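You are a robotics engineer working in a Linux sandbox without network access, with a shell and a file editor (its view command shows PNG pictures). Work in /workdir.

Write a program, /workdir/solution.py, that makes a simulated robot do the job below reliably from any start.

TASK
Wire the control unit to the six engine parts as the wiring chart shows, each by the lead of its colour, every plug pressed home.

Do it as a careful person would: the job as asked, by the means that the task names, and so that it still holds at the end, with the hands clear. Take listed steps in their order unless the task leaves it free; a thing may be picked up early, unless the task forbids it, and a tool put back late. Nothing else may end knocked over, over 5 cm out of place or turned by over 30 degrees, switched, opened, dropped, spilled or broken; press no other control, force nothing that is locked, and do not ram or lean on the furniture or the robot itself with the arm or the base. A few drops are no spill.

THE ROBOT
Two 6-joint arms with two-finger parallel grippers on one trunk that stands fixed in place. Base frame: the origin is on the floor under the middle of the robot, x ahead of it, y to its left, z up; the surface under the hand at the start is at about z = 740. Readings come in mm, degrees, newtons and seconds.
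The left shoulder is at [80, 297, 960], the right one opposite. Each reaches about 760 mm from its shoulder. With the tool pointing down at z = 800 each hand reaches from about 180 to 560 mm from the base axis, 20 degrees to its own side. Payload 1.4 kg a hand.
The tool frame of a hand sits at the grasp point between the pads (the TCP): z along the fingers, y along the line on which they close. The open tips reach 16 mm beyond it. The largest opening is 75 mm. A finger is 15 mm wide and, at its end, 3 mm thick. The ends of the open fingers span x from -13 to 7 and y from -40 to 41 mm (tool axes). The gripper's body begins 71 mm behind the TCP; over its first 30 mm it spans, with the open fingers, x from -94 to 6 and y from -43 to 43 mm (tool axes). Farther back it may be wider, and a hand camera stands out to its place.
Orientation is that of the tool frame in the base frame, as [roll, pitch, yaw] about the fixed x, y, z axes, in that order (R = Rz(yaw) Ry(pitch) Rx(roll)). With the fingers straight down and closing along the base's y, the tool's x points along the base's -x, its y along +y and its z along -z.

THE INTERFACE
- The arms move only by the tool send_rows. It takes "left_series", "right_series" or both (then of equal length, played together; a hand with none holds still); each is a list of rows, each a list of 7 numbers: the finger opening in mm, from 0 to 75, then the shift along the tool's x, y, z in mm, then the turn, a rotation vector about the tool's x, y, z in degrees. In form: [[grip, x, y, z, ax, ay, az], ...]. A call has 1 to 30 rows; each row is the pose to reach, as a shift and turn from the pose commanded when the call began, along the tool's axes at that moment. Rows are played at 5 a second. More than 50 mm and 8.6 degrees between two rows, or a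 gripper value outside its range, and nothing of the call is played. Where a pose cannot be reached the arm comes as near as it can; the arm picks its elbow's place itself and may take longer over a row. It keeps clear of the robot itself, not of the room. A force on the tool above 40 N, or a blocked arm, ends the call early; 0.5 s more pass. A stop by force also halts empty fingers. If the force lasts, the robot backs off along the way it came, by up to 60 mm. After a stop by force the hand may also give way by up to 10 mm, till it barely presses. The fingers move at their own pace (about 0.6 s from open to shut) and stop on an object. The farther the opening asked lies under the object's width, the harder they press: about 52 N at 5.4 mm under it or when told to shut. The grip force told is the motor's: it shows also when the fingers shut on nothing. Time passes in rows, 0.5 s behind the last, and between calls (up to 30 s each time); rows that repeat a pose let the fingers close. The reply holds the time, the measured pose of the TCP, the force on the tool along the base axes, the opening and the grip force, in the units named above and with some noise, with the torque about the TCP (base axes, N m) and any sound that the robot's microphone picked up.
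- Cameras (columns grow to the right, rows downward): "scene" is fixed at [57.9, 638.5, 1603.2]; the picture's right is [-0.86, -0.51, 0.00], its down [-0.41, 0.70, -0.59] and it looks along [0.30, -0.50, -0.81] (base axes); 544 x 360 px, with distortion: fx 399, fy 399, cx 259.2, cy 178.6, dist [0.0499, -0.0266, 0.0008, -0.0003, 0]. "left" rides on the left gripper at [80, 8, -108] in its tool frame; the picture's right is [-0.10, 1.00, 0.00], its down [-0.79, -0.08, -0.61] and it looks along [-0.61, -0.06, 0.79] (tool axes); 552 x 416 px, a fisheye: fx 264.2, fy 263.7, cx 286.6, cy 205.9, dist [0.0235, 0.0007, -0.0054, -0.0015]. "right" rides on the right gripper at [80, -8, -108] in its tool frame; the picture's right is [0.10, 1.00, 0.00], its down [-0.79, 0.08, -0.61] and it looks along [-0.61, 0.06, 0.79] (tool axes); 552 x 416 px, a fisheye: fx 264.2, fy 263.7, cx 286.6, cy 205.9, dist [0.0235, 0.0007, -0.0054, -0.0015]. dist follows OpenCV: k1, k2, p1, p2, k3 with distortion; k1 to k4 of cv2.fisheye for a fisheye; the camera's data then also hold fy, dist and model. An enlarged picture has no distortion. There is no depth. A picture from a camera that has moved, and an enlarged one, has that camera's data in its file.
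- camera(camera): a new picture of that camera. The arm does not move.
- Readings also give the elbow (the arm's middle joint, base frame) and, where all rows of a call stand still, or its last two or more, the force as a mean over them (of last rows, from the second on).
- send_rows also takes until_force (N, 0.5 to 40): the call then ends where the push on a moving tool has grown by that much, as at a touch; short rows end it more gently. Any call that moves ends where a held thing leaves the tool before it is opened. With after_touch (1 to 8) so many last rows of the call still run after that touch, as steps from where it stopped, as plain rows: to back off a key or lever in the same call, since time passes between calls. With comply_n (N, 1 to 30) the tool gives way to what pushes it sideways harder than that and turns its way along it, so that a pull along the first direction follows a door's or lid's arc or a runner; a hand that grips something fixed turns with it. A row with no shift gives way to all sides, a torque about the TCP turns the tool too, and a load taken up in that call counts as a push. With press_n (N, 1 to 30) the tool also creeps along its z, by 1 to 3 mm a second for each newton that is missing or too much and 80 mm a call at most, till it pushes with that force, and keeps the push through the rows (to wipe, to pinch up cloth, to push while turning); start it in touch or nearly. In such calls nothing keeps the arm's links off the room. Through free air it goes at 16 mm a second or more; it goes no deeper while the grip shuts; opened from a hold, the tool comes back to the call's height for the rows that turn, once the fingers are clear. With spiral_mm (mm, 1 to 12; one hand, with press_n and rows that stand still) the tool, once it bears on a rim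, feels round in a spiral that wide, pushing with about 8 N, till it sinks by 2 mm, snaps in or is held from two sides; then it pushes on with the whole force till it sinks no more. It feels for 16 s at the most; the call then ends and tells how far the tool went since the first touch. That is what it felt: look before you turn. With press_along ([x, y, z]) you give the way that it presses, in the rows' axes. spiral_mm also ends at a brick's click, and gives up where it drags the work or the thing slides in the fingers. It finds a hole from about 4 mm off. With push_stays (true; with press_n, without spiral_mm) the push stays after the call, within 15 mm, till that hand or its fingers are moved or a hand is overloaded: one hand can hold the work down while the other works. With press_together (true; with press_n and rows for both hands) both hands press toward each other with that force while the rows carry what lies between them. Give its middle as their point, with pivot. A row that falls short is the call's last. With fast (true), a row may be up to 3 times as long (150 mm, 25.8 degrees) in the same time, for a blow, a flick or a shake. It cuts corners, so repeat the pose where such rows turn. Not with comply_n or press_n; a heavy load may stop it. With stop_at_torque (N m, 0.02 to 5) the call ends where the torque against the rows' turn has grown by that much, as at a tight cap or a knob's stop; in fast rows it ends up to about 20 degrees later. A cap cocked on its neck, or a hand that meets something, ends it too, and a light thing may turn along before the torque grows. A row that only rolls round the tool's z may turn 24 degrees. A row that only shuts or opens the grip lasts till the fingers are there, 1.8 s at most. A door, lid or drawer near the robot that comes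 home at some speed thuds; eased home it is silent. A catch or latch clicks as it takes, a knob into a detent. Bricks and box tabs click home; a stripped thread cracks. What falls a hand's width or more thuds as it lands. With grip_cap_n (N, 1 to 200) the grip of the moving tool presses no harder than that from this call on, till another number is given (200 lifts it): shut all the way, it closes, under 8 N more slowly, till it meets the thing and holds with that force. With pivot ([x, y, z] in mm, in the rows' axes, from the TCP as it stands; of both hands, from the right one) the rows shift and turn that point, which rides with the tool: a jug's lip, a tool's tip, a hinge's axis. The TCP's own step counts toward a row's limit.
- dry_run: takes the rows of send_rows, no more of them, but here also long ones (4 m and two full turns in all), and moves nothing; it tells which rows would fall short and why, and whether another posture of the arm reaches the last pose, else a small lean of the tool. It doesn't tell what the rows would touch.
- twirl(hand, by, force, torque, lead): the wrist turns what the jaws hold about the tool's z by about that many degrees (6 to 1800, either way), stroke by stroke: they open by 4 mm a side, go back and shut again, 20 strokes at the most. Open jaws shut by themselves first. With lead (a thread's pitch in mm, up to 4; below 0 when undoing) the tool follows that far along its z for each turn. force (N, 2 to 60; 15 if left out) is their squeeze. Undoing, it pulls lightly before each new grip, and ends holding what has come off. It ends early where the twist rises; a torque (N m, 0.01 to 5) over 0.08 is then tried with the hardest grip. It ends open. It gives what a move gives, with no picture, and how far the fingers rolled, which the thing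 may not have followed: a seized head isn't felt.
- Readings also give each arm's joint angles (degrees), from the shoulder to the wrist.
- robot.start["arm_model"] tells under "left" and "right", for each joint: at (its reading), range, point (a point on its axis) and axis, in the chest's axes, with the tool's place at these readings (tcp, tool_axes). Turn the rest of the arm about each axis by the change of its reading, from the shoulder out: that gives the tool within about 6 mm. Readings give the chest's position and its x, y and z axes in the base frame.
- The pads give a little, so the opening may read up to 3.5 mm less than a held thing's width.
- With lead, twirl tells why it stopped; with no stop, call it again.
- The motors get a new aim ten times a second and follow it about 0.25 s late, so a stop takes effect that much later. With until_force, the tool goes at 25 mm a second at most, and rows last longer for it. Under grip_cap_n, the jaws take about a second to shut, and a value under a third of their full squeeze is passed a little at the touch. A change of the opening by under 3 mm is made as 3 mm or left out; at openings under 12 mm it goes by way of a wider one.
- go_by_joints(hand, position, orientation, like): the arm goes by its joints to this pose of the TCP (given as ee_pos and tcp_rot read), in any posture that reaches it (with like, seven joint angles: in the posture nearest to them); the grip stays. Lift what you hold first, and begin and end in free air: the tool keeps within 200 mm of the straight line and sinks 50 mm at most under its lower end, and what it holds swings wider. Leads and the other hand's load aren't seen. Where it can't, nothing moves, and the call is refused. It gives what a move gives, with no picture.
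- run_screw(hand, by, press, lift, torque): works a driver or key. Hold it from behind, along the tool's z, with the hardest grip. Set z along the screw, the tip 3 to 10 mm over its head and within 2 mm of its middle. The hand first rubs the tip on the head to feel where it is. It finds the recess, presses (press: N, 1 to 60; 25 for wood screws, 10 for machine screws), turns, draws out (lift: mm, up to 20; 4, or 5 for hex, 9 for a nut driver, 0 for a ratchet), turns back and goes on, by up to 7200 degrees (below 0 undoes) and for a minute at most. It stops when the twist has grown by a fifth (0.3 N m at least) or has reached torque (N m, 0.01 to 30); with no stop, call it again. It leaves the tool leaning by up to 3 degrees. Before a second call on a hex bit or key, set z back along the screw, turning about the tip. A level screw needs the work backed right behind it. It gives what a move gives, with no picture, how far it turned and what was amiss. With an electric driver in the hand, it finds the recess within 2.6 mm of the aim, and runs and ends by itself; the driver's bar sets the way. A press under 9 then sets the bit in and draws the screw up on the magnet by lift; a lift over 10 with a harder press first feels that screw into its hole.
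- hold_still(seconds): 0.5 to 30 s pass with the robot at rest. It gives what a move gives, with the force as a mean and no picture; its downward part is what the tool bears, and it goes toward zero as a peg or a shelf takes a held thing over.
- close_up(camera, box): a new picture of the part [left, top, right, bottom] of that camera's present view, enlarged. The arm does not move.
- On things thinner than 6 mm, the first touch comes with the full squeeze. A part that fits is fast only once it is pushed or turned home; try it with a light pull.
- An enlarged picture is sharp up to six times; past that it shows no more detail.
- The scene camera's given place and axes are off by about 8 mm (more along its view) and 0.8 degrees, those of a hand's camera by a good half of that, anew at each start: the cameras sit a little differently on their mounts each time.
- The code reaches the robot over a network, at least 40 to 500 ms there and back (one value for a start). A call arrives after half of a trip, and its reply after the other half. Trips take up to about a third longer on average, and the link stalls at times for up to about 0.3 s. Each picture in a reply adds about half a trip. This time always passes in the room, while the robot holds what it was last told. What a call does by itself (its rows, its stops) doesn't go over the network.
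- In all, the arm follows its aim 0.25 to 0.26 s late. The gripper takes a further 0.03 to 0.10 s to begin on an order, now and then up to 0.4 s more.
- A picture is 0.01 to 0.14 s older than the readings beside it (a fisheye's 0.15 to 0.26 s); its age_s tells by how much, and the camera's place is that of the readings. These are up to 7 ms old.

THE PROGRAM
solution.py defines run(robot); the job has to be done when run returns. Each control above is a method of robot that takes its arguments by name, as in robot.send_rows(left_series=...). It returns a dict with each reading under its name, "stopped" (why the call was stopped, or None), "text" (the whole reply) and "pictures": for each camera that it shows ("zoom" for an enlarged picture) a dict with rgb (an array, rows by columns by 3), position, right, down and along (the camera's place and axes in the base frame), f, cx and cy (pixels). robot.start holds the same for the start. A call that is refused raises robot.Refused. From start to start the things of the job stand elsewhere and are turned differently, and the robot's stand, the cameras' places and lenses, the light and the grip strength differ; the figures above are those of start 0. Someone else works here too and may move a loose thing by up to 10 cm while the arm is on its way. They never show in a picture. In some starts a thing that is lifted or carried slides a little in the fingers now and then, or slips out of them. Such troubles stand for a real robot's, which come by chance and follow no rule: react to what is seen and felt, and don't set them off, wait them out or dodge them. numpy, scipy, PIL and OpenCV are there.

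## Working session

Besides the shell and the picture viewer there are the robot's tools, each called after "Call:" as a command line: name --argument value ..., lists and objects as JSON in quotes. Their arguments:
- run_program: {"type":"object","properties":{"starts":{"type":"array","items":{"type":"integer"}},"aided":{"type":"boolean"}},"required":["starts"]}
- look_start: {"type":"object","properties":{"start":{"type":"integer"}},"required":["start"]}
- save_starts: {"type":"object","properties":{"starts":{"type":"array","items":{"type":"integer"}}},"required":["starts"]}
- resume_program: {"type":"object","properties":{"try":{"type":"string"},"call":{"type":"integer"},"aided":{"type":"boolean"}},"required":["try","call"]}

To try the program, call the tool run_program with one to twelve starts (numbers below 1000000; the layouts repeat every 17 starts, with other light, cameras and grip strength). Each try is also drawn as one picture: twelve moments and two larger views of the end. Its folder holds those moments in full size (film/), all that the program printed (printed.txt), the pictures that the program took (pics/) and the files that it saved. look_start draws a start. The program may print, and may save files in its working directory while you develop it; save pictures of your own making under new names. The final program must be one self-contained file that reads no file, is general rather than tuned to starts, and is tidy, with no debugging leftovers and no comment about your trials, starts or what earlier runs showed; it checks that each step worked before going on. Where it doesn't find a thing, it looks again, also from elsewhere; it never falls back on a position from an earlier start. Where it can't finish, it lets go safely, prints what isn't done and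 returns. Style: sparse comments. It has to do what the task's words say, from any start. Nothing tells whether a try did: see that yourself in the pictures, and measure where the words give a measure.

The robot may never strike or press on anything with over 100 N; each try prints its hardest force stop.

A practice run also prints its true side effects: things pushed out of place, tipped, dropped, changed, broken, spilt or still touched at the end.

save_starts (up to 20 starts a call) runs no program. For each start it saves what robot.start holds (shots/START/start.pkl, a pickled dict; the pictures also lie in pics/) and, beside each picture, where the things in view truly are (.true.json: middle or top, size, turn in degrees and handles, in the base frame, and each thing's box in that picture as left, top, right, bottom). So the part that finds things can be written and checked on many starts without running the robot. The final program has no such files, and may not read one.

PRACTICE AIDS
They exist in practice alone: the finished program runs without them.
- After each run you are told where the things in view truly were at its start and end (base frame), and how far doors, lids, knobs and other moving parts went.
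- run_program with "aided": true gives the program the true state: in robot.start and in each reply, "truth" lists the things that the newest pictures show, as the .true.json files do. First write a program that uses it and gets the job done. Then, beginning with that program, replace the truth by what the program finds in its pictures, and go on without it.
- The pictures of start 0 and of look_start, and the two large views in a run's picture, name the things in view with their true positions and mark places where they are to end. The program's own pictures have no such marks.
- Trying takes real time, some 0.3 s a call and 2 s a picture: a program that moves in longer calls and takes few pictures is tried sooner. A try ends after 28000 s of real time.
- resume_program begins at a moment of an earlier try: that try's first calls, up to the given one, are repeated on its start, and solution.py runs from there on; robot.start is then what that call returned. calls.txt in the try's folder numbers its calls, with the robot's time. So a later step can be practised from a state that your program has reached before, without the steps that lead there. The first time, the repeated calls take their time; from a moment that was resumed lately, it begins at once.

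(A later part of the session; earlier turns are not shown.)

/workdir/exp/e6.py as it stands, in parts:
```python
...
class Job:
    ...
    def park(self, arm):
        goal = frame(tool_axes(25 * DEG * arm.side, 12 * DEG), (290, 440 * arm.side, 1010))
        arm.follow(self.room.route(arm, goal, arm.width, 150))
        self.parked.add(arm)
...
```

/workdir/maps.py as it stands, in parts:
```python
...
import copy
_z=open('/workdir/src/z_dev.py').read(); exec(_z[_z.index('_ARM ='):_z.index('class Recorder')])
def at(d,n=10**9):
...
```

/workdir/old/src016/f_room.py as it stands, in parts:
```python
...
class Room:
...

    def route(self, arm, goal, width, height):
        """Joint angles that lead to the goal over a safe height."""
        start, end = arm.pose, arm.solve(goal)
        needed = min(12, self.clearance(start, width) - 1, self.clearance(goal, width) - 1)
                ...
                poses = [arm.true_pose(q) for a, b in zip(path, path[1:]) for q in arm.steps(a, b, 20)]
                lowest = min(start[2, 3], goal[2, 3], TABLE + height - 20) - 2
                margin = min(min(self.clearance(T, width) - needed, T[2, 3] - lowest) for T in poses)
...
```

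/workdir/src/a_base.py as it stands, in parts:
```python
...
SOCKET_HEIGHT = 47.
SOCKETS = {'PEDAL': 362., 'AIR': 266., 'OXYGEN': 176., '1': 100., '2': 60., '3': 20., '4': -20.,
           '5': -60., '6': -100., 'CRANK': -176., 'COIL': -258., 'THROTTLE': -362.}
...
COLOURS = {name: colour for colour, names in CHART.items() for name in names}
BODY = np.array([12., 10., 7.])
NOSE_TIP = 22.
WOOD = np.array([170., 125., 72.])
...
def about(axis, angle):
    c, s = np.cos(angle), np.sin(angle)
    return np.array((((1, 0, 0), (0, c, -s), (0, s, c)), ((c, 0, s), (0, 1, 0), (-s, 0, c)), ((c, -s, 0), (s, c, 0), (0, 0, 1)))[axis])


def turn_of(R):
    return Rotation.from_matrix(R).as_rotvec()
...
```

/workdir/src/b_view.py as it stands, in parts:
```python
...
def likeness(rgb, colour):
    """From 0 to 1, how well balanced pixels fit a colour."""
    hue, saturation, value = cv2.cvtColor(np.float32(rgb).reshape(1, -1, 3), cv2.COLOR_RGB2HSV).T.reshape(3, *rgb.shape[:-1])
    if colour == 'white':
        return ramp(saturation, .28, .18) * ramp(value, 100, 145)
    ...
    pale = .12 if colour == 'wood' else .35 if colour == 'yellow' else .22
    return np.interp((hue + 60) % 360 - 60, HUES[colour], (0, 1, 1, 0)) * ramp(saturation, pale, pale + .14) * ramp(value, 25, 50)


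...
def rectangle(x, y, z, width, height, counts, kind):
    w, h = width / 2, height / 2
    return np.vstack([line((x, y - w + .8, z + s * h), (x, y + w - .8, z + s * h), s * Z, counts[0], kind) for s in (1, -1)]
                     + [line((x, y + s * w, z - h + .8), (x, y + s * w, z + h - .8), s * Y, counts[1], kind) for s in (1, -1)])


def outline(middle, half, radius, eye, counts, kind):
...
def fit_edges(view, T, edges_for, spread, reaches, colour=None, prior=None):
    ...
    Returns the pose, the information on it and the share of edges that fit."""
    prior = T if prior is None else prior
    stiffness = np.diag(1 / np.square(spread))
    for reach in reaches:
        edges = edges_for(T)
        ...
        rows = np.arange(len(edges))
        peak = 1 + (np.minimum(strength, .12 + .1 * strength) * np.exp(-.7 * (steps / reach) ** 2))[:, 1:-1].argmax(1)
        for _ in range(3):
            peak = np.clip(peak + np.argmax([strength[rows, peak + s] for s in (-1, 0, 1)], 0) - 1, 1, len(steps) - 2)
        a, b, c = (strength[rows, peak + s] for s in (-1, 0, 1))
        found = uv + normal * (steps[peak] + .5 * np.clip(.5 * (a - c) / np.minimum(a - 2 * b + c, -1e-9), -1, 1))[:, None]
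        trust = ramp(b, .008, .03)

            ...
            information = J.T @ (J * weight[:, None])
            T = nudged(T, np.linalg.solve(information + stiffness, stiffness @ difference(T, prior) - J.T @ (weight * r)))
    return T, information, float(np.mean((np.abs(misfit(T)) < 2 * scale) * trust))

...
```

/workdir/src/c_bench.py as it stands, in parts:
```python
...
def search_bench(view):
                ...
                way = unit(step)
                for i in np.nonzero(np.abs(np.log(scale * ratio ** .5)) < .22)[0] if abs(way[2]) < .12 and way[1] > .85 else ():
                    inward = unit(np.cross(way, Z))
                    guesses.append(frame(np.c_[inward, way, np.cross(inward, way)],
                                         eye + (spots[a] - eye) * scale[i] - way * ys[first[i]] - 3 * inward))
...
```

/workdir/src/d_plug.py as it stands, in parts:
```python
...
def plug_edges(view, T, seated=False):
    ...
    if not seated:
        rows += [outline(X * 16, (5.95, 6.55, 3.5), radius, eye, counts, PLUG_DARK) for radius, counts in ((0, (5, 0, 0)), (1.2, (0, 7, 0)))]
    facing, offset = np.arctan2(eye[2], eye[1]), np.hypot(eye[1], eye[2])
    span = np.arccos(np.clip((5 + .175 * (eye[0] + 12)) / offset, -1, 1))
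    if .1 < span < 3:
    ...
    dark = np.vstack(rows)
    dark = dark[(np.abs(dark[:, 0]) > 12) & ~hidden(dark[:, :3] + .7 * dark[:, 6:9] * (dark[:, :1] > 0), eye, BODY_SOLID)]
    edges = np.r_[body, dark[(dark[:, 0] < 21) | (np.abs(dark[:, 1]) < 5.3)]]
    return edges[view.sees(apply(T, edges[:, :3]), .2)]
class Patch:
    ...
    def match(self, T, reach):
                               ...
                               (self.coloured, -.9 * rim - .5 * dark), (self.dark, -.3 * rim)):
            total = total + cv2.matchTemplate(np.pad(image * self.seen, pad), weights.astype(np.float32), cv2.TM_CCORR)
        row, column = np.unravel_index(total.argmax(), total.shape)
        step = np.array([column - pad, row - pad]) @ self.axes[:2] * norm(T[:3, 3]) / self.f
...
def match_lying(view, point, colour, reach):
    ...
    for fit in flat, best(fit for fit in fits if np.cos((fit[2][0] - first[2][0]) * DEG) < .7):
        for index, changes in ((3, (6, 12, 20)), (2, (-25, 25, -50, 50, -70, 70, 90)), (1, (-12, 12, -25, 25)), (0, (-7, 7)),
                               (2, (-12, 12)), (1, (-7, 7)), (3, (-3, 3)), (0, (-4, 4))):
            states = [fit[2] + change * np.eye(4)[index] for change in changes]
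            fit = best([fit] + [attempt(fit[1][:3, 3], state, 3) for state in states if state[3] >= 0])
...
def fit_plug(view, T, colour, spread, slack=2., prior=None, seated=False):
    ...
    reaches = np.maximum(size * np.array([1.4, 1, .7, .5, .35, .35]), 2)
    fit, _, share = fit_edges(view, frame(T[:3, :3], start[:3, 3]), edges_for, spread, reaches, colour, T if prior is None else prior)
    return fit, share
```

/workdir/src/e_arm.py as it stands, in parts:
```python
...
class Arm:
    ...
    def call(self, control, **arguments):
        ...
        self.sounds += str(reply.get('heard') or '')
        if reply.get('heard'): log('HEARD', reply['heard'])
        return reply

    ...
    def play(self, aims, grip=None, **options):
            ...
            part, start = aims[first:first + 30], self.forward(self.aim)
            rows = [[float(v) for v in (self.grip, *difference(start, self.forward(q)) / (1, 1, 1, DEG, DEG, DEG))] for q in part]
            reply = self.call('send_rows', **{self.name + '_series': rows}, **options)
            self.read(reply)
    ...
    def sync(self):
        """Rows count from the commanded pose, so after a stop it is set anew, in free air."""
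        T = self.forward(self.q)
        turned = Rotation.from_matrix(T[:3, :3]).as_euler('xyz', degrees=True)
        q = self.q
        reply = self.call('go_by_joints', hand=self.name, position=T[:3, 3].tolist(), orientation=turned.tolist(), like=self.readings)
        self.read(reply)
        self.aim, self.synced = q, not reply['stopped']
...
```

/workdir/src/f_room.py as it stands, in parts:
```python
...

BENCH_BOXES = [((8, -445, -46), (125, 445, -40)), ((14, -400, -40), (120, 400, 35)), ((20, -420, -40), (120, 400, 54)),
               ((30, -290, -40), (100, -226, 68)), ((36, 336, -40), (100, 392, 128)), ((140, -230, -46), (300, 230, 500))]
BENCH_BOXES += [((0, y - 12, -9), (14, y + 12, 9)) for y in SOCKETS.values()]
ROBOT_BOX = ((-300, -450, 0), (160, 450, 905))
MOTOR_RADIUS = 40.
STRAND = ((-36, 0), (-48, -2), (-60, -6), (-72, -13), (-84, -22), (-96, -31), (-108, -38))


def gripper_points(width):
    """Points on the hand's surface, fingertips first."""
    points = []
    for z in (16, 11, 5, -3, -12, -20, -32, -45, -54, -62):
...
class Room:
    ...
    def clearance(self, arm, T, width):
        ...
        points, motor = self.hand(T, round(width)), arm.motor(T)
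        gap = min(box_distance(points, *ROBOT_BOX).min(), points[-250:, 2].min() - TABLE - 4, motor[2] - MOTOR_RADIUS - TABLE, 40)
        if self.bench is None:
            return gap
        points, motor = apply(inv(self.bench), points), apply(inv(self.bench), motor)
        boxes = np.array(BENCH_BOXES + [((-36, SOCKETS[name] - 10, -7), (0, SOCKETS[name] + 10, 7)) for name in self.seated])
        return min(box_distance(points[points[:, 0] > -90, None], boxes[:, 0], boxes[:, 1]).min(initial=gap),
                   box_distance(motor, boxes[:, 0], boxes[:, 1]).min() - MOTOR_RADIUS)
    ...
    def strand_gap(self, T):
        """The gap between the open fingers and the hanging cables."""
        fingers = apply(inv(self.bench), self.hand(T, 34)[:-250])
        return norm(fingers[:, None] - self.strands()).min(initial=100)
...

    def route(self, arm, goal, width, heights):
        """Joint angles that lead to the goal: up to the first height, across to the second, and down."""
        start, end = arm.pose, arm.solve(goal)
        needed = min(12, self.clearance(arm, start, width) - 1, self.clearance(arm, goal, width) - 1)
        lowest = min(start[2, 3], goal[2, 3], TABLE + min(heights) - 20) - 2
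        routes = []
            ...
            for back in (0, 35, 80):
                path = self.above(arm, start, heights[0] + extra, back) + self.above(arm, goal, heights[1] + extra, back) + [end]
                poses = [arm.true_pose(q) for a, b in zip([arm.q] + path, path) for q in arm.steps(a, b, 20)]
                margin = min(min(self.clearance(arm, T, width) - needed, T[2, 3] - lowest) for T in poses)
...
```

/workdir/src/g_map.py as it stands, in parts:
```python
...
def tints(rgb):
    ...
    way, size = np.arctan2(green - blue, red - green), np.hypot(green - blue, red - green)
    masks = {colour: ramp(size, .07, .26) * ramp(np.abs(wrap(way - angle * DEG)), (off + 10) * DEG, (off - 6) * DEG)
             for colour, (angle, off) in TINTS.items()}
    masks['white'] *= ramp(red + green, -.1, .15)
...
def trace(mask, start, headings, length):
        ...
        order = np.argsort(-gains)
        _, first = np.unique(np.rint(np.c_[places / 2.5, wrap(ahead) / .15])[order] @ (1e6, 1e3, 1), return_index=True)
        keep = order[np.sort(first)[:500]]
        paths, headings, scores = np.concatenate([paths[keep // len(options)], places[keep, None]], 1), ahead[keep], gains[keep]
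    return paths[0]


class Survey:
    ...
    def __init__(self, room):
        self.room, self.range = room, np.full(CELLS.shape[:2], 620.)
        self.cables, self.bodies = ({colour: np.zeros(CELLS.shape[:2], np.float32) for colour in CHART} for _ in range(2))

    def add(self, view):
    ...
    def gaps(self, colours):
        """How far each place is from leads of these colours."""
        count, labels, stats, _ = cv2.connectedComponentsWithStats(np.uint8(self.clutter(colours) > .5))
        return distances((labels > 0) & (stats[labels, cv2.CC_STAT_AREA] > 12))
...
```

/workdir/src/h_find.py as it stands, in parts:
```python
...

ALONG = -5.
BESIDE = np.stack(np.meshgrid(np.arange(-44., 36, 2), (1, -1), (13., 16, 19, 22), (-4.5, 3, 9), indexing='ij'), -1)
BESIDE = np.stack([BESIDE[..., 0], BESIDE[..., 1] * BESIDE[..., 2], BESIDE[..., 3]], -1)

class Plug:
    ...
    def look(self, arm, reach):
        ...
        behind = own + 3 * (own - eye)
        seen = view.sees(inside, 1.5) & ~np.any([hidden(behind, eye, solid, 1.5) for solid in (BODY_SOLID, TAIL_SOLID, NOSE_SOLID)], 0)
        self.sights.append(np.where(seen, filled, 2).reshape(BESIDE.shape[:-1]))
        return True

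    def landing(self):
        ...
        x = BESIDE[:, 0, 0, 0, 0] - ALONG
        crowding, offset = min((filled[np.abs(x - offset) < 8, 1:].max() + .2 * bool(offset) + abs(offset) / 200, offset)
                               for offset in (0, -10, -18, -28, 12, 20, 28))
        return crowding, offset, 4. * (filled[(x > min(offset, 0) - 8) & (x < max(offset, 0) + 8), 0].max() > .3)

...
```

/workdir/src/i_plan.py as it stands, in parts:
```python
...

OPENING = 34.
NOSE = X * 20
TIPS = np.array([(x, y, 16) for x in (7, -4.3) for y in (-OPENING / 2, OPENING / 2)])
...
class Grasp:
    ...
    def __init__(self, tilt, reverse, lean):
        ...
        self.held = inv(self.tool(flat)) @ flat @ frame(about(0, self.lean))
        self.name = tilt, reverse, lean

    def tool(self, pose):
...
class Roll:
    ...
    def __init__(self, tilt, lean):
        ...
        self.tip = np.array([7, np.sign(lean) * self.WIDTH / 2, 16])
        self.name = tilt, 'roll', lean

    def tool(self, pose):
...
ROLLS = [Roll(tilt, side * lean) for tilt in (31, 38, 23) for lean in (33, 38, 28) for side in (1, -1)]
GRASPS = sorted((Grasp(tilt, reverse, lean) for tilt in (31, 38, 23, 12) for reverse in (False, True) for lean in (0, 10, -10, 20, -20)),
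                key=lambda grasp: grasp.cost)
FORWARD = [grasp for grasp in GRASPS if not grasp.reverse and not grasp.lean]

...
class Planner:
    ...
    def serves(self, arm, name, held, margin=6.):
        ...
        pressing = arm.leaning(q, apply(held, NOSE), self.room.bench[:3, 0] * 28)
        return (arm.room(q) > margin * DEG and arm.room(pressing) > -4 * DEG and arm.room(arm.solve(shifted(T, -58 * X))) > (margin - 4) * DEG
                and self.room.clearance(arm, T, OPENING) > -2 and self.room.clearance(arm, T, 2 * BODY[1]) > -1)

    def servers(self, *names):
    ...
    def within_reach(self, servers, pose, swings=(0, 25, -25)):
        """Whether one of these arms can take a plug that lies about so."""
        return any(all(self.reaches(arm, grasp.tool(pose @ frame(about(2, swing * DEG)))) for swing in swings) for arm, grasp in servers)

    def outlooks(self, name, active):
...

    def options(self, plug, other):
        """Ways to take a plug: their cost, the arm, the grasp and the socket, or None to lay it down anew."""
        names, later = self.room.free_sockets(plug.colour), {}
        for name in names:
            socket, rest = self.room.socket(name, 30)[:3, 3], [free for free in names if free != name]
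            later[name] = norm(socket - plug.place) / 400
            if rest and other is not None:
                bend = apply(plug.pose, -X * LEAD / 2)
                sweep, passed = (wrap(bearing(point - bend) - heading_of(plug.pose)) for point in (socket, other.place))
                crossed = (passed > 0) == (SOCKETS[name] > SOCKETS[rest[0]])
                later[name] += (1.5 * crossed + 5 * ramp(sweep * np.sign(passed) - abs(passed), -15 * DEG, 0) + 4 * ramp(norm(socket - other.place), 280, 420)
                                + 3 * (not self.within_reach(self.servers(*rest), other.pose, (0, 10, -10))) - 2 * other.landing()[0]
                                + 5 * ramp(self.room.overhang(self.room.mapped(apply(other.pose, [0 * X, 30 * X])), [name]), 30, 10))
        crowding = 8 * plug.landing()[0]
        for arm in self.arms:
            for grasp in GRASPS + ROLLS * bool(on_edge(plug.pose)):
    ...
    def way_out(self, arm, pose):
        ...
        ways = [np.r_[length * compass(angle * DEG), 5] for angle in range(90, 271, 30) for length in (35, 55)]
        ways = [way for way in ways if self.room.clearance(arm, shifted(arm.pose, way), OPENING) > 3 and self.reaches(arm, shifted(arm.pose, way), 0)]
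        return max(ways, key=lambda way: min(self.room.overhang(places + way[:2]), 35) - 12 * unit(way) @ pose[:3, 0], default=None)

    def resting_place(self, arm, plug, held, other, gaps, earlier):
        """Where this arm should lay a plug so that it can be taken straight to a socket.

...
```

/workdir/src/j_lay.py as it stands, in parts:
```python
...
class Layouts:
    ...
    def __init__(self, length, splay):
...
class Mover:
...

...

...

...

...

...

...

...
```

View /workdir/start0/pics/000_scene.png

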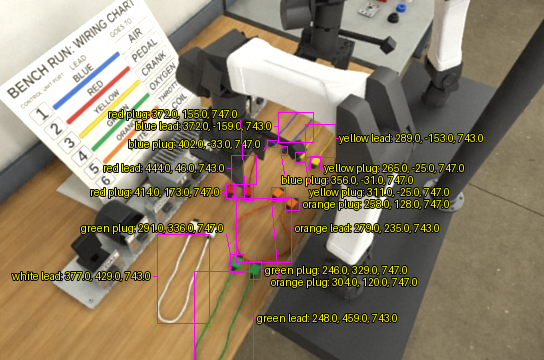

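```bash
cd /workdir && cat > edit1.py <<'EOF'
import re
def sub(f, *pairs):
    s = open('src/' + f).read()
    for a, b in zip(pairs[::2], pairs[1::2]):
        assert s.count(a) == 1, (f, a, s.count(a))
        s = s.replace(a, b)
    open('src/' + f, 'w').write(s)

sub('a_base.py',
"""    return np.array((((1, 0, 0), (0, c, -s), (0, s, c)), ((c, 0, s), (0, 1, 0), (-s, 0, c)), ((c, -s, 0), (s, c, 0), (0, 0, 1)))[axis])
""", """    return np.array((((1, 0, 0), (0, c, -s), (0, s, c)),
                     ((c, 0, s), (0, 1, 0), (-s, 0, c)),
                     ((c, -s, 0), (s, c, 0), (0, 0, 1)))[axis])
""",
"""SOCKETS = {'PEDAL'""", """# Where the sockets lie along the bench, and the two sockets that the wiring chart gives each lead.
SOCKETS = {'PEDAL'""",
"""BODY = np.array([12., 10., 7.])
""", """BODY = np.array([12., 10., 7.])  # half the size of a plug's body
""")

sub('b_view.py',
"""    hue, saturation, value = cv2.cvtColor(np.float32(rgb).reshape(1, -1, 3), cv2.COLOR_RGB2HSV).T.reshape(3, *rgb.shape[:-1])
""", """    hsv = cv2.cvtColor(np.float32(rgb).reshape(1, -1, 3), cv2.COLOR_RGB2HSV)
    hue, saturation, value = hsv.T.reshape(3, *rgb.shape[:-1])
""",
"""    return np.interp((hue + 60) % 360 - 60, HUES[colour], (0, 1, 1, 0)) * ramp(saturation, pale, pale + .14) * ramp(value, 25, 50)
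""", """    in_hue = np.interp((hue + 60) % 360 - 60, HUES[colour], (0, 1, 1, 0))
    return in_hue * ramp(saturation, pale, pale + .14) * ramp(value, 25, 50)
""",
"""    return np.vstack([line((x, y - w + .8, z + s * h), (x, y + w - .8, z + s * h), s * Z, counts[0], kind) for s in (1, -1)]
                     + [line((x, y + s * w, z - h + .8), (x, y + s * w, z + h - .8), s * Y, counts[1], kind) for s in (1, -1)])
""", """    return np.vstack(
        [line((x, y - w + .8, z + s * h), (x, y + w - .8, z + s * h), s * Z, counts[0], kind) for s in (1, -1)]
        + [line((x, y + s * w, z - h + .8), (x, y + s * w, z + h - .8), s * Y, counts[1], kind) for s in (1, -1)])
""",
"""        peak = 1 + (np.minimum(strength, .12 + .1 * strength) * np.exp(-.7 * (steps / reach) ** 2))[:, 1:-1].argmax(1)
""", """        peak = 1 + (np.minimum(strength, .12 + .1 * strength) * np.exp(-.7 * (steps / reach) ** 2))[:, 1:-1].argmax(1)
""",
"""        found = uv + normal * (steps[peak] + .5 * np.clip(.5 * (a - c) / np.minimum(a - 2 * b + c, -1e-9), -1, 1))[:, None]
""", """        between = .5 * np.clip(.5 * (a - c) / np.minimum(a - 2 * b + c, -1e-9), -1, 1)
        found = uv + normal * (steps[peak] + between)[:, None]
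""",
"""            T = nudged(T, np.linalg.solve(information + stiffness, stiffness @ difference(T, prior) - J.T @ (weight * r)))
""", """            pull = stiffness @ difference(T, prior) - J.T @ (weight * r)
            T = nudged(T, np.linalg.solve(information + stiffness, pull))
""")

sub('c_bench.py',
"""                for i in np.nonzero(np.abs(np.log(scale * ratio ** .5)) < .22)[0] if abs(way[2]) < .12 and way[1] > .85 else ():
                    inward = unit(np.cross(way, Z))
""", """                if abs(way[2]) >= .12 or way[1] <= .85:
                    continue
                inward = unit(np.cross(way, Z))
                for i in np.nonzero(np.abs(np.log(scale * ratio ** .5)) < .22)[0]:
""")

sub('d_plug.py',
"""        rows += [outline(X * 16, (5.95, 6.55, 3.5), radius, eye, counts, PLUG_DARK) for radius, counts in ((0, (5, 0, 0)), (1.2, (0, 7, 0)))]
""", """        rows += [outline(X * 16, (5.95, 6.55, 3.5), radius, eye, counts, PLUG_DARK)
                 for radius, counts in ((0, (5, 0, 0)), (1.2, (0, 7, 0)))]
""",
"""    dark = dark[(np.abs(dark[:, 0]) > 12) & ~hidden(dark[:, :3] + .7 * dark[:, 6:9] * (dark[:, :1] > 0), eye, BODY_SOLID)]
""", """    behind_body = hidden(dark[:, :3] + .7 * dark[:, 6:9] * (dark[:, :1] > 0), eye, BODY_SOLID)
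    dark = dark[(np.abs(dark[:, 0]) > 12) & ~behind_body]
""",
"""            total = total + cv2.matchTemplate(np.pad(image * self.seen, pad), weights.astype(np.float32), cv2.TM_CCORR)
""", """            total = total + cv2.matchTemplate(np.pad(image * self.seen, pad), weights.astype(np.float32), cv2.TM_CCORR)
""",
"""        for index, changes in ((3, (6, 12, 20)), (2, (-25, 25, -50, 50, -70, 70, 90)), (1, (-12, 12, -25, 25)), (0, (-7, 7)),
                               (2, (-12, 12)), (1, (-7, 7)), (3, (-3, 3)), (0, (-4, 4))):
""", """        for index, changes in ((3, (6, 12, 20)), (2, (-25, 25, -50, 50, -70, 70, 90)), (1, (-12, 12, -25, 25)),
                               (0, (-7, 7)), (2, (-12, 12)), (1, (-7, 7)), (3, (-3, 3)), (0, (-4, 4))):
""",
"""    fit, _, share = fit_edges(view, frame(T[:3, :3], start[:3, 3]), edges_for, spread, reaches, colour, T if prior is None else prior)
""", """    prior = T if prior is None else prior
    fit, _, share = fit_edges(view, frame(T[:3, :3], start[:3, 3]), edges_for, spread, reaches, colour, prior)
""")

sub('e_arm.py',
"""            rows = [[float(v) for v in (self.grip, *difference(start, self.forward(q)) / (1, 1, 1, DEG, DEG, DEG))] for q in part]
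""", """            moves = [difference(start, self.forward(q)) / (1, 1, 1, DEG, DEG, DEG) for q in part]
            rows = [[float(v) for v in (self.grip, *move)] for move in moves]
""",
"""        T = self.forward(self.q)
        turned = Rotation.from_matrix(T[:3, :3]).as_euler('xyz', degrees=True)
        q = self.q
        reply = self.call('go_by_joints', hand=self.name, position=T[:3, 3].tolist(), orientation=turned.tolist(), like=self.readings)
""", """        q, T = self.q, self.forward(self.q)
        turned = Rotation.from_matrix(T[:3, :3]).as_euler('xyz', degrees=True)
        reply = self.call('go_by_joints', hand=self.name, position=T[:3, 3].tolist(), orientation=turned.tolist(),
                          like=self.readings)
""",
"""        if reply.get('heard'): log('HEARD', reply['heard'])
""", """        log_heard(reply)
""")

sub('f_room.py',
"""BENCH_BOXES = [((8, -445, -46), (125, 445, -40)), ((14, -400, -40), (120, 400, 35)), ((20, -420, -40), (120, 400, 54)),
               ((30, -290, -40), (100, -226, 68)), ((36, 336, -40), (100, 392, 128)), ((140, -230, -46), (300, 230, 500))]
""", """BENCH_BOXES = [((8, -445, -46), (125, 445, -40)), ((14, -400, -40), (120, 400, 35)),
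               ((20, -420, -40), (120, 400, 54)), ((30, -290, -40), (100, -226, 68)),
               ((36, 336, -40), (100, 392, 128)), ((140, -230, -46), (300, 230, 500))]
""",
"""STRAND = (""", """# The x and z of the cable that hangs from a seated plug.
STRAND = (""",
"""        gap = min(box_distance(points, *ROBOT_BOX).min(), points[-250:, 2].min() - TABLE - 4, motor[2] - MOTOR_RADIUS - TABLE, 40)
""", """        gap = min(box_distance(points, *ROBOT_BOX).min(), points[-BULK:, 2].min() - TABLE - 4,
                  motor[2] - MOTOR_RADIUS - TABLE, 40)
""",
"""        boxes = np.array(BENCH_BOXES + [((-36, SOCKETS[name] - 10, -7), (0, SOCKETS[name] + 10, 7)) for name in self.seated])
""", """        plugs = [((-36, SOCKETS[name] - 10, -7), (0, SOCKETS[name] + 10, 7)) for name in self.seated]
        boxes = np.array(BENCH_BOXES + plugs)
""",
"""self.hand(T, 34)[:-250])""", """self.hand(T, OPENING)[:-BULK])""",
"""MOTOR_RADIUS = 40.
""", """MOTOR_RADIUS = 40.
OPENING = 34.
BULK = 2 * 5 ** 3
""",
'''    """Points on the hand's surface, fingertips first."""
''', '''    """Points on the fingers, and then BULK points through the hand's body and its camera."""
''',
"""                path = self.above(arm, start, heights[0] + extra, back) + self.above(arm, goal, heights[1] + extra, back) + [end]
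""", """                path = self.above(arm, start, LEVEL + extra, back) + self.above(arm, goal, LEVEL + extra, back) + [end]
""".replace('LEVEL', 'height'),
"""    def route(self, arm, goal, width, heights):
        \"\"\"Joint angles that lead to the goal: up to the first height, across to the second, and down.\"\"\"
""", """    def route(self, arm, goal, width, height):
        \"\"\"Joint angles that lead to the goal: up to at least this height over the table, across and down.\"\"\"
""",
"""TABLE + min(heights) - 20)""", """TABLE + height - 20)""")

sub('g_map.py',
"""    masks = {colour: ramp(size, .07, .26) * ramp(np.abs(wrap(way - angle * DEG)), (off + 10) * DEG, (off - 6) * DEG)
""", """    masks = {colour: ramp(size, .07, .26) * ramp(np.abs(wrap(way - angle * DEG)), (off + 10) * DEG, (off - 6) * DEG)
""",
"""        _, first = np.unique(np.rint(np.c_[places / 2.5, wrap(ahead) / .15])[order] @ (1e6, 1e3, 1), return_index=True)
        keep = order[np.sort(first)[:500]]
        paths, headings, scores = np.concatenate([paths[keep // len(options)], places[keep, None]], 1), ahead[keep], gains[keep]
""", """        _, first = np.unique(np.rint(np.c_[places / 2.5, wrap(ahead) / .15])[order] @ (1e6, 1e3, 1), return_index=True)
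        keep = order[np.sort(first)[:500]]
        paths = np.concatenate([paths[keep // len(options)], places[keep, None]], 1)
        headings, scores = ahead[keep], gains[keep]
""",
"""        self.cables, self.bodies = ({colour: np.zeros(CELLS.shape[:2], np.float32) for colour in CHART} for _ in range(2))
""", """        self.cables = {colour: np.zeros(CELLS.shape[:2], np.float32) for colour in CHART}
        self.bodies = {colour: np.zeros(CELLS.shape[:2], np.float32) for colour in CHART}
""",
"""        count, labels, stats, _ = cv2""", """        _, labels, stats, _ = cv2""")

sub('h_find.py',
"""        seen = view.sees(inside, 1.5) & ~np.any([hidden(behind, eye, solid, 1.5) for solid in (BODY_SOLID, TAIL_SOLID, NOSE_SOLID)], 0)
        self.sights.append(np.where(seen, filled, 2).reshape(BESIDE.shape[:-1]))
""", """        own_outline = np.any([hidden(behind, eye, solid, 1.5) for solid in (BODY_SOLID, TAIL_SOLID, NOSE_SOLID)], 0)
        self.sights.append(np.where(view.sees(inside, 1.5) & ~own_outline, filled, 2).reshape(BESIDE.shape[:-1]))
""",
"""        crowding, offset = min((filled[np.abs(x - offset) < 8, 1:].max() + .2 * bool(offset) + abs(offset) / 200, offset)
                               for offset in (0, -10, -18, -28, 12, 20, 28))
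""", """        crowding, offset = min((filled[np.abs(x - shift) < 8, 1:].max() + .2 * bool(shift) + abs(shift) / 200, shift)
                               for shift in (0, -10, -18, -28, 12, 20, 28))
""",
"""ALONG = -5.
""", """ALONG = -5.
# Points on both sides of a plug, where the fingers need room.
""")

sub('i_plan.py',
"""OPENING = 34.
NOSE""", """NOSE""",
"""GRASPS = sorted((Grasp(tilt, reverse, lean) for tilt in (31, 38, 23, 12) for reverse in (False, True) for lean in (0, 10, -10, 20, -20)),
                key=lambda grasp: grasp.cost)
""", """GRASPS = sorted((Grasp(tilt, reverse, lean) for tilt in (31, 38, 23, 12) for reverse in (False, True)
                 for lean in (0, 10, -10, 20, -20)), key=lambda grasp: grasp.cost)
""",
"""        self.name = tilt, reverse, lean
""", "",
"""        self.name = tilt, 'roll', lean
""", "",
"""        return (arm.room(q) > margin * DEG and arm.room(pressing) > -4 * DEG and arm.room(arm.solve(shifted(T, -58 * X))) > (margin - 4) * DEG
""", """        return (arm.room(q) > margin * DEG and arm.room(pressing) > -4 * DEG
                and arm.room(arm.solve(shifted(T, -58 * X))) > (margin - 4) * DEG
""",
"""        return any(all(self.reaches(arm, grasp.tool(pose @ frame(about(2, swing * DEG)))) for swing in swings) for arm, grasp in servers)
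""", """        poses = [pose @ frame(about(2, swing * DEG)) for swing in swings]
        return any(all(self.reaches(arm, grasp.tool(swung)) for swung in poses) for arm, grasp in servers)
""",
"""    def options(self, plug, other):
        \"\"\"Ways to take a plug: their cost, the arm, the grasp and the socket, or None to lay it down anew.\"\"\"
        names, later = self.room.free_sockets(plug.colour), {}
        for name in names:
            socket, rest = self.room.socket(name, 30)[:3, 3], [free for free in names if free != name]
            later[name] = norm(socket - plug.place) / 400
            if rest and other is not None:
                bend = apply(plug.pose, -X * LEAD / 2)
                sweep, passed = (wrap(bearing(point - bend) - heading_of(plug.pose)) for point in (socket, other.place))
                crossed = (passed > 0) == (SOCKETS[name] > SOCKETS[rest[0]])
                later[name] += (1.5 * crossed + 5 * ramp(sweep * np.sign(passed) - abs(passed), -15 * DEG, 0) + 4 * ramp(norm(socket - other.place), 280, 420)
                                + 3 * (not self.within_reach(self.servers(*rest), other.pose, (0, 10, -10))) - 2 * other.landing()[0]
                                + 5 * ramp(self.room.overhang(self.room.mapped(apply(other.pose, [0 * X, 30 * X])), [name]), 30, 10))
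        crowding = 8 * plug.landing()[0]
""", """    def aftermath(self, plug, other, name):
        \"\"\"The cost of carrying a plug to this socket, and of how that leaves the lead's other plug.\"\"\"
        socket = self.room.socket(name, 30)[:3, 3]
        rest = [free for free in self.room.free_sockets(plug.colour) if free != name]
        cost = norm(socket - plug.place) / 400
        if not rest or other is None:
            return cost
        bend = apply(plug.pose, -X * LEAD / 2)
        sweep, passed = (wrap(bearing(point - bend) - heading_of(plug.pose)) for point in (socket, other.place))
        crossed = (passed > 0) == (SOCKETS[name] > SOCKETS[rest[0]])
        left = self.room.mapped(apply(other.pose, [0 * X, 30 * X]))
        return (cost + 1.5 * crossed + 5 * ramp(sweep * np.sign(passed) - abs(passed), -15 * DEG, 0)
                + 3 * (not self.within_reach(self.servers(*rest), other.pose, (0, 10, -10)))
                + 4 * ramp(norm(socket - other.place), 280, 420) - 2 * other.landing()[0]
                + 5 * ramp(self.room.overhang(left, [name]), 30, 10) + 6 * ramp(edge_gap(left[0]), 60, 20))

    def options(self, plug, other):
        \"\"\"Ways to take a plug: their cost, the arm, the grasp and the socket, or None to lay it down anew.\"\"\"
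        names = self.room.free_sockets(plug.colour)
        later = {name: self.aftermath(plug, other, name) for name in names}
        crowding = 8 * plug.landing()[0]
""",
"""        ways = [way for way in ways if self.room.clearance(arm, shifted(arm.pose, way), OPENING) > 3 and self.reaches(arm, shifted(arm.pose, way), 0)]
        return max(ways, key=lambda way: min(self.room.overhang(places + way[:2]), 35) - 12 * unit(way) @ pose[:3, 0], default=None)
""", """        ways = [way for way in ways if self.room.clearance(arm, shifted(arm.pose, way), OPENING) > 3
                and self.reaches(arm, shifted(arm.pose, way), 0)]
        return max(ways, key=lambda way: min(self.room.overhang(places + way[:2]), 35) - 12 * unit(way) @ pose[:3, 0],
                   default=None)
""",
"""            cost = (4 * ramp(free, 36, 10) + 3 * ramp(np.abs(strands - spot[1]).min(), 50, 20) + abs(spot[0] + 90) / 60
                    + norm(place - goal) / 400 + 20 * ramp(norm(place - other), 300, 420) + 2 * ramp(norm(place - other), 70, 30)
""", """            span = norm(place - other)
            cost = (4 * ramp(free, 36, 10) + 3 * ramp(np.abs(strands - spot[1]).min(), 50, 20) + abs(spot[0] + 90) / 60
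                    + norm(place - goal) / 400 + 20 * ramp(span, 300, 420) + 2 * ramp(span, 70, 30)
""")

sub('j_lay.py',
"""        keep = (box_distance(end + (length + 15) * compass(heading), (-255, -570), (-50, 570)) < 0) & (bench_gap(end) > 45)
""", """        tips = end + (length + 15) * compass(heading)
        keep = (box_distance(tips, (-255, -570), (-50, 570)) < 0) & (bench_gap(end) > 45)
""",
"""        self.whole = np.concatenate([self.plugs, self.places(np.linspace(0, length - 50, 6), (-.8 * splay, .8 * splay))], 1)
""", """        cables = self.places(np.linspace(0, length - 50, 6), (-.8 * splay, .8 * splay))
        self.whole = np.concatenate([self.plugs, cables], 1)
""",
'''    """Plans how a loose lead is lifted by its middle and laid out elsewhere, or the free end of one that is plugged in."""
''', '''    """Plans how a loose lead, or the free end of one that is plugged in, is lifted and laid out elsewhere."""
''',
"""        self.loose = [colour for colour, legs in self.legs.items() if legs and len(self.room.free_sockets(colour)) == 2]
""", """        self.loose = [colour for colour, legs in self.legs.items() if legs and len(self.room.free_sockets(colour)) == 2]
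""",
"""        shares = {other: within(np.vstack(self.legs[other]), self.needed(other)[0] if self.must_cross(other) else loop_area(colour)).mean()
                  for other in reversed(ORDER) if other in self.loose and other != colour}
        log('blockers', [share for share in shares.items() if share[1] > 0])
        return [other for other, share in shares.items() if share > .2]
""", """        areas = {other: self.needed(other)[0] if self.must_cross(other) else loop_area(colour)
                 for other in reversed(ORDER) if other in self.loose and other != colour}
        return [other for other, area in areas.items() if within(np.vstack(self.legs[other]), area).mean() > .2]
""",
"""                if off <= span and seen[step - 2:step + 3].mean() > .45 and seen[5:step].mean() > .5:
                    beside = leg[step - 1:step + 2, None] + np.array([-15, -10, 10, 15])[:, None] * compass(along + np.pi / 2)
                    sites.append((off / 20 + 9 * ramp(on_map(gaps, place), 24, 8) + 5 * on_map(own, beside).max()
                                  + 9 * ramp(min(edge_gap(place), bench_gap(place) - 6), 14, 2) + 6 * ramp(self.room.overhang(place), 45, 15)
                                  + 4 * sum(norm(place - other) < 25 for other in avoid), leg, step, along))
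""", """                if off > span or seen[step - 2:step + 3].mean() <= .45 or seen[5:step].mean() <= .5:
                    continue
                beside = leg[step - 1:step + 2, None] + np.outer((-15, -10, 10, 15), compass(along + np.pi / 2))
                cost = (off / 20 + 9 * ramp(on_map(gaps, place), 24, 8) + 5 * on_map(own, beside).max()
                        + 9 * ramp(min(edge_gap(place), bench_gap(place) - 6), 14, 2)
                        + 6 * ramp(self.room.overhang(place), 45, 15)
                        + 4 * sum(norm(place - other) < 25 for other in avoid))
                sites.append((cost, leg, step, along))
""",
"""                    pinch, price = Pinch(self.room, arm, leg, step, heading, tilt * DEG, plugs), cost + abs(tilt - 10) / 20
""", """                    pinch = Pinch(self.room, arm, leg, step, heading, tilt * DEG, plugs)
                    price = cost + abs(tilt - 10) / 20
""",
"""        for share in (1, .6, .3, 0):
            stops = [(pinch.point + pinch.toward * length * ahead * share + Z * min(length + 78, 370) * rise, pinch.heading)
""", """        height = min(length + 78, 370)
        for share in (1, .6, .3, 0):
            stops = [(pinch.point + pinch.toward * length * ahead * share + Z * height * rise, pinch.heading)
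""",
"""        down = [(end + np.r_[compass(heading) * ahead, rise], heading - angle) for ahead, rise in
                ((length + 15, top[2] - TABLE), (length + 15, length + 40), (.72 * length, .92 * length), (.36 * length, .62 * length),
                 (.1 * length, .25 * length), (0, 12))]
        azimuths = [bearing(top + (down[0][0] - top) * k / 3 - pinch.arm.base) for k in range(4)]
        twists = wrap(np.array([pinch.heading - azimuths[0], down[0][1] - azimuths[3]]))
        return [(top + (down[0][0] - top) * k / 3, azimuths[k] + np.interp(k, (0, 3), twists)) for k in (1, 2)] + down
""", """        down = [(end + np.r_[compass(heading) * ahead, rise], heading - angle) for ahead, rise in
                ((length + 15, top[2] - TABLE), (length + 15, length + 40), (.72 * length, .92 * length),
                 (.36 * length, .62 * length), (.1 * length, .25 * length), (0, 12))]
        across = np.linspace(top, down[0][0], 4)
        azimuths = bearing(across - pinch.arm.base)
        twists = wrap(np.array([pinch.heading - azimuths[0], down[0][1] - azimuths[3]]))
        return [(across[k], azimuths[k] + np.interp(k, (0, 3), twists)) for k in (1, 2)] + down
""",
"""        cost = layouts.exposure + (2 if staged else 4) * layouts.overlap(gaps) + 6 * layouts.overlap(self.survey.gaps(earlier))
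""", """        cost = (layouts.exposure + (2 if staged else 4) * layouts.overlap(gaps)
                + 6 * layouts.overlap(self.survey.gaps(earlier)))
""",
"""        cost += (6 * ramp(room, 24, 2).mean(1) + 2 * ramp(room.min(1), 20, 0) + 4 * ramp(layouts.plugs[..., 0].max(1), -60, -20)
                 + 2 * ramp(np.abs(layouts.heading), 45 * DEG, 120 * DEG) + 8 * ramp(far.max(1), 280, 580) + far.min(1) / 200)
""", """        cost += (6 * ramp(room, 24, 2).mean(1) + 2 * ramp(room.min(1), 20, 0)
                 + 4 * ramp(layouts.plugs[..., 0].max(1), -60, -20)
                 + 2 * ramp(np.abs(layouts.heading), 45 * DEG, 120 * DEG)
                 + 8 * ramp(far.max(1), 280, 580) + far.min(1) / 200)
""",
"""            cost += (50 * ramp(np.maximum(norm(middle - start) + 40, norm(layouts.end - start)), slack - 110, slack - 60)
                     + 3 * ramp(norm(middle - start) - norm(layouts.end - start), 0, -layouts.length)
                     + 5 * ramp(np.abs(middle[:, 1] - start[1]), 80, 30))
""", """            to_plug, to_pinch = norm(middle - start), norm(layouts.end - start)
            cost += (50 * ramp(np.maximum(to_plug + 40, to_pinch), slack - 110, slack - 60)
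                     + 3 * ramp(to_plug - to_pinch, 0, -layouts.length)
                     + 5 * ramp(np.abs(middle[:, 1] - start[1]), 80, 30))
""",
"""                + 30 * ramp(np.abs(norm(reach) - 340), 90, 120) + 30 * ramp(-arm.side * bearing(reach), 44 * DEG, 54 * DEG))
""", """                + 30 * ramp(np.abs(norm(reach) - 340), 90, 120)
                + 30 * ramp(-arm.side * bearing(reach), 44 * DEG, 54 * DEG))
""",
"""        return all(self.planner.within_reach(self.planner.servers(name), lying(self.room.on_table(place), heading_of(self.room.bench) + heading), (0, 15, -15))
                   for name, place in zip(names, places))
""", """        poses = [lying(self.room.on_table(place), heading_of(self.room.bench) + heading) for place in places]
        return all(self.planner.within_reach(self.planner.servers(name), pose, (0, 15, -15))
                   for name, pose in zip(names, poses))
""",
"""            found += [(costs[index] + extra, index, angle) for index in np.nonzero(possible & (costs + extra < limit))[0]]
""", """            indices = np.nonzero(possible & (costs + extra < limit))[0]
            found += [(costs[index] + extra, index, angle) for index in indices]
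""",
"""                    costs = self.passing_cost(colour, layouts, arm.partner) if passing else self.layout_cost(colour, layouts, staged)
                    for cost, index, angle in self.routes(pinch, layouts, costs + price * (1 - .5 * passing), whole, lowest):
                        end, heading, middle = layouts.end[index], layouts.heading[index], layouts.middle[index]
                        path = ((passing or not staged or self.wirable(colour, middle, heading))
                                and dangling(self.room, arm, self.laying(pinch, angle, lift[-1][0], end, heading, length)[::-1]))
                        if path:
                            pinch.goal = end, heading / DEG, length, price, cost, pinch.angle / DEG, angle / DEG
                            best, lowest = Move(colour, pinch, dangling(self.room, arm, lift) + path[::-1], middle, passing), cost
                            break
""", """                    if passing:
                        costs = self.passing_cost(colour, layouts, arm.partner) + price / 2
                    else:
                        costs = self.layout_cost(colour, layouts, staged) + price
                    for cost, index, angle in self.routes(pinch, layouts, costs, whole, lowest):
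                        end, heading, middle = layouts.end[index], layouts.heading[index], layouts.middle[index]
                        if staged and not passing and not self.wirable(colour, middle, heading):
                            continue
                        stops = self.laying(pinch, angle, lift[-1][0], end, heading, length)
                        path = dangling(self.room, arm, stops[::-1])
                        if path:
                            best = Move(colour, pinch, dangling(self.room, arm, lift) + path[::-1], middle, passing)
                            lowest = cost
                            break
""")

sub('k_job.py',
"""max(arm.width, grip or 0), (130, 130))""", """max(arm.width, grip or 0), 130)""",
"""arm.width, (150, 150))""", """arm.width, 150)""",
"""OPENING, (100, 100))""", """OPENING, 100)""",
"""        if self.room.bench is not None and T is not None: log('sight', share, difference(self.room.bench, view.pose @ T) / (1, 1, 1, DEG, DEG, DEG))
""", """        log('sight', share, self.room.bench is not None and T is not None and difference(self.room.bench, view.pose @ T) / (1, 1, 1, DEG, DEG, DEG))
""",
"""            if lag > 12: log('lag', lag, arm.force)
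""", """            log_lag(lag, arm)
""",
"""                if len(plugs) == wanted or full < .55 and plugs or any(norm(plug.place - other.place) < 16 for other in plugs):
                    continue
""", """                known = any(norm(plug.place - other.place) < 16 for other in plugs)
                if known or len(plugs) == wanted or full < .55 and plugs:
                    continue
""",
"""colour, arm.name, pinch.place, pinch.goal)""", """colour, arm.name, pinch.place, move.plugs)""",
"""            votes.append(covered(view, self.room, lower, stretches[1]) - covered(view, self.room, upper, stretches[0]))
""", """            votes.append(covered(view, self.room, lower, stretches[1]) - covered(view, self.room, upper, stretches[0]))
""",
'''        """Takes the plug under the fingers and lifts it; one under a hanging cable is only drawn out. Tells whether it is held."""
''', '''        """Lifts the plug under the fingers and tells whether it is held; one under a cable is only drawn out."""
''',
"""        fits = [fit_plug(view, pose, self.plug.colour, spread, 2, frame(pose[:3, :3], T[:3, 3])) for pose in (T, start)]
""", """        fits = [fit_plug(view, pose, self.plug.colour, spread, 2, frame(pose[:3, :3], T[:3, 3])) for pose in (T, start)]
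""",
"""        goal = self.planner.resting_place(arm, self.plug, self.held, self.other, self.map.gaps(set(CHART) - {colour}), earlier)
""", """        gaps = self.map.gaps(set(CHART) - {colour})
        goal = self.planner.resting_place(arm, self.plug, self.held, self.other, gaps, earlier)
""",
"""        T, _, share = fit_bench(view, inv(camera) @ bench, self.room.seated_plugs() + [inv(bench) @ arm.pose @ self.held], 3)
""", """        plugs = self.room.seated_plugs() + [inv(bench) @ arm.pose @ self.held]
        T, _, share = fit_bench(view, inv(camera) @ bench, plugs, 3)
""",
"""        aims = [arm.leaning(arm.inverse(shifted(start, way * depth)), point, way * force) for depth, force in zip(depths, forces)]
        before = arm.pose
        try:
            arm.play(aims)
        except Trouble as trouble:
            log('press stop', trouble)
        log('press', max(forces), arm.pose[:3, 3] - before[:3, 3], arm.force, 'snap' in arm.sounds and 'snap')
""", """        aims = [arm.leaning(arm.inverse(shifted(start, way * depth)), point, way * force)
                for depth, force in zip(depths, forces)]
        with suppress(Trouble):
            arm.play(aims)
        log('press', max(forces), arm.pose[:3, 3], arm.force, 'snap' in arm.sounds and 'snap', not arm.synced and 'press stop')
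""",
"""            options += [(cost + 3 * repeats, plug, other, repeats, *way) for cost, *way in self.planner.options(plug, other)]
""", """            options += [(cost + 3 * repeats, plug, other, repeats, *way)
                        for cost, *way in self.planner.options(plug, other)]
""",
"""arm.name, grasp.name, name, cost)""", """arm.name, (round(grasp.tilt / DEG), 'roll' if grasp in ROLLS else grasp.reverse, round(grasp.lean / DEG)), name, cost)""",
"""                checked = self.attempt(self.audit, sorted(self.room.seated, key=SOCKETS.get)) and len(self.room.seated) == len(SOCKETS)
""", """                audited = self.attempt(self.audit, sorted(self.room.seated, key=SOCKETS.get))
                checked = audited and len(self.room.seated) == len(SOCKETS)
""")

s = open('src/z_dev.py').read()
s = s.replace("DBG = globals()", """def log_heard(reply):
    if reply.get('heard'): log('HEARD', reply['heard'])
def log_lag(lag, arm):
    if lag > 12: log('lag', lag, arm.force)

DBG = globals()""", 1)
open('src/z_dev.py', 'w').write(s)
EOF
python3 edit1.py && python3 - <<'EOF'
import glob,re
for f in sorted(glob.glob('/workdir/src/[a-y]_*.py')):
    for i,l in enumerate(open(f),1):
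        if len(l.rstrip('\n'))>120 and not re.match(r'\s*(log|dbg)', l): print(f[-12:],i,len(l)-1,l.strip()[:70])
EOF
grep -n "\.force\b" src/[a-y]*.py | grep -v "log(" 
```

```text
rc/f_room.py 104 121 path = self.above(arm, start, height + extra, back) + self.above(arm, 
src/g_map.py 10 126 TINTS = {'red': (-15, 22), 'orange': (36, 22), 'yellow': (100, 25), 'g
rc/i_plan.py 29 121 R = about(2, heading) @ about(1, pitch) @ about(0, roll + self.lean) @
src/k_job.py 59 122 for x, y, z in ((350, 50 + 100 * s, 945), (320, 50 + 160 * s, 920), (3
src/k_job.py 378 121 """Draws the held plug straight back from the sockets, pulling only as
src/e_arm.py:117:        self.force = np.array(reply[self.name + '_force'])
```

```bash
cd /workdir && cat runs/04[25]_start*/out.txt runs/038_start*/out.txt | grep HEARD | sed 's/^\[[0-9]*\] //' | sort | uniq -c | sort -rn | head -20; cat runs/04[25]_start*/out.txt | grep TROUBLE | sed 's/^\[[0-9]*\] //; s/\(red\|blue\|green\|yellow\|white\|orange\)/C/; s/left\|right/A/; s/draw .*/draw/; s/audit.*/audit/' | sort | uniq -c | sort -rn | head -30; cat summ.py; ls runs/045_start181; head -c 600 runs/045_start181/calls.txt
```

```text
    444 HEARD snap
     13 HEARD pop
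      1 HEARD thud
     54 TROUBLE no way to move the C lead
     25 TROUBLE audit
     10 TROUBLE the fingers do not get down beside the C plug
      8 TROUBLE draw
      7 TROUBLE the fingers did not get the C cable alone
      6 TROUBLE no loose C plug in sight
      2 TROUBLE the C plug is not held squarely
      2 TROUBLE the C plug does not sit in the fingers
      2 TROUBLE the C plug did not tip over
      2 TROUBLE the A arm stopped short: stopped in row 1 (left hand): the force on the tool passed its limit at 40 N (the readings are from after the stop); the commanded pose is now the measuC one
      2 TROUBLE no room for the hand at the C plug
      2 TROUBLE in recover the A arm stopped short: out of reach
      1 TROUBLE unplug 2
      1 TROUBLE the C plug does not go into socket CRANK
      1 TROUBLE the C plug does not go into socket COIL
      1 TROUBLE the C plug does not go into socket 5
      1 TROUBLE the A arm stopped short: stopped in row 8 (left hand): the force on the tool passed its limit at 40 N (the readings are from after the stop); the commanded pose is now the measuC one
      1 TROUBLE the A arm stopped short: stopped in row 3 (left hand): the force on the tool passed its limit at 40 N (the readings are from after the stop); the commanded pose is now the measuC one
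      1 TROUBLE the A arm stopped short: out of reach
import sys,glob,re,collections
for d in sorted(glob.glob('runs/'+sys.argv[1]+'_*'),key=lambda d:int(d.split('start')[1])):
    L=open(d+'/out.txt').read().split('\n'); n=int(d.split('start')[1]); out=[]
    for l in L:
        w=l.split()
        if len(w)<2: continue
        if w[1]=='PLAN' and w[2] in('park','stage','hop'): out.append(w[2][0]+w[3][0].upper())
        elif w[1]=='SEATED': out.append('+'+w[2][:2])
        elif w[1]=='lay': out.append('lay'+('E' if float(w[-1])<16 else ''))
        elif w[1]=='TROUBLE': out.append('!'+w[0]+' '.join(w[2:])[:60].replace('the ','')+'!')
        elif w[1]=='HEARD' and w[2]!='snap': out.append('*'+w[0]+' '.join(w[2:]))
        elif 'Error' in l: out.append(l)
        elif w[1]=='cpu': out.append(w[0])
    print(n,f'L{n%17}',' '.join(out)[:int(sys.argv[2]) if len(sys.argv)>2 else 700],'|',open(d+'/printed.txt').read().strip()[-60:].replace('All twelve plugs are home.','OK'))
calls.txt
film
film.png
log.pkl
out.txt
pics
printed.txt
solution.py
states.pkl
1 2.2 s send_rows
2 4.6 s send_rows
3 5.3 s go_by_joints
4 5.4 s camera
5 7.2 s close_up
6 9.7 s send_rows
7 9.8 s camera
8 12.5 s send_rows
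9 12.5 s camera
10 16.9 s send_rows
11 16.9 s camera
12 20.4 s send_rows
13 20.5 s camera
14 23.6 s send_rows
15 26.8 s send_rows
16 27.6 s go_by_joints
17 27.6 s camera
18 29.8 s close_up
19 33.0 s send_rows
20 33.1 s camera
21 38.0 s send_rows
22 38.1 s camera
23 40.9 s send_rows
24 40.9 s camera
25 44.5 s send_rows
26 44.5 s camera
27 47.2 s send_rows
28 47.2 s camera
29 50.3 s send_rows
30 50.3 s camera
31 53.9 s send_rows
32 57.5 s send_rows
33 57.5 
```

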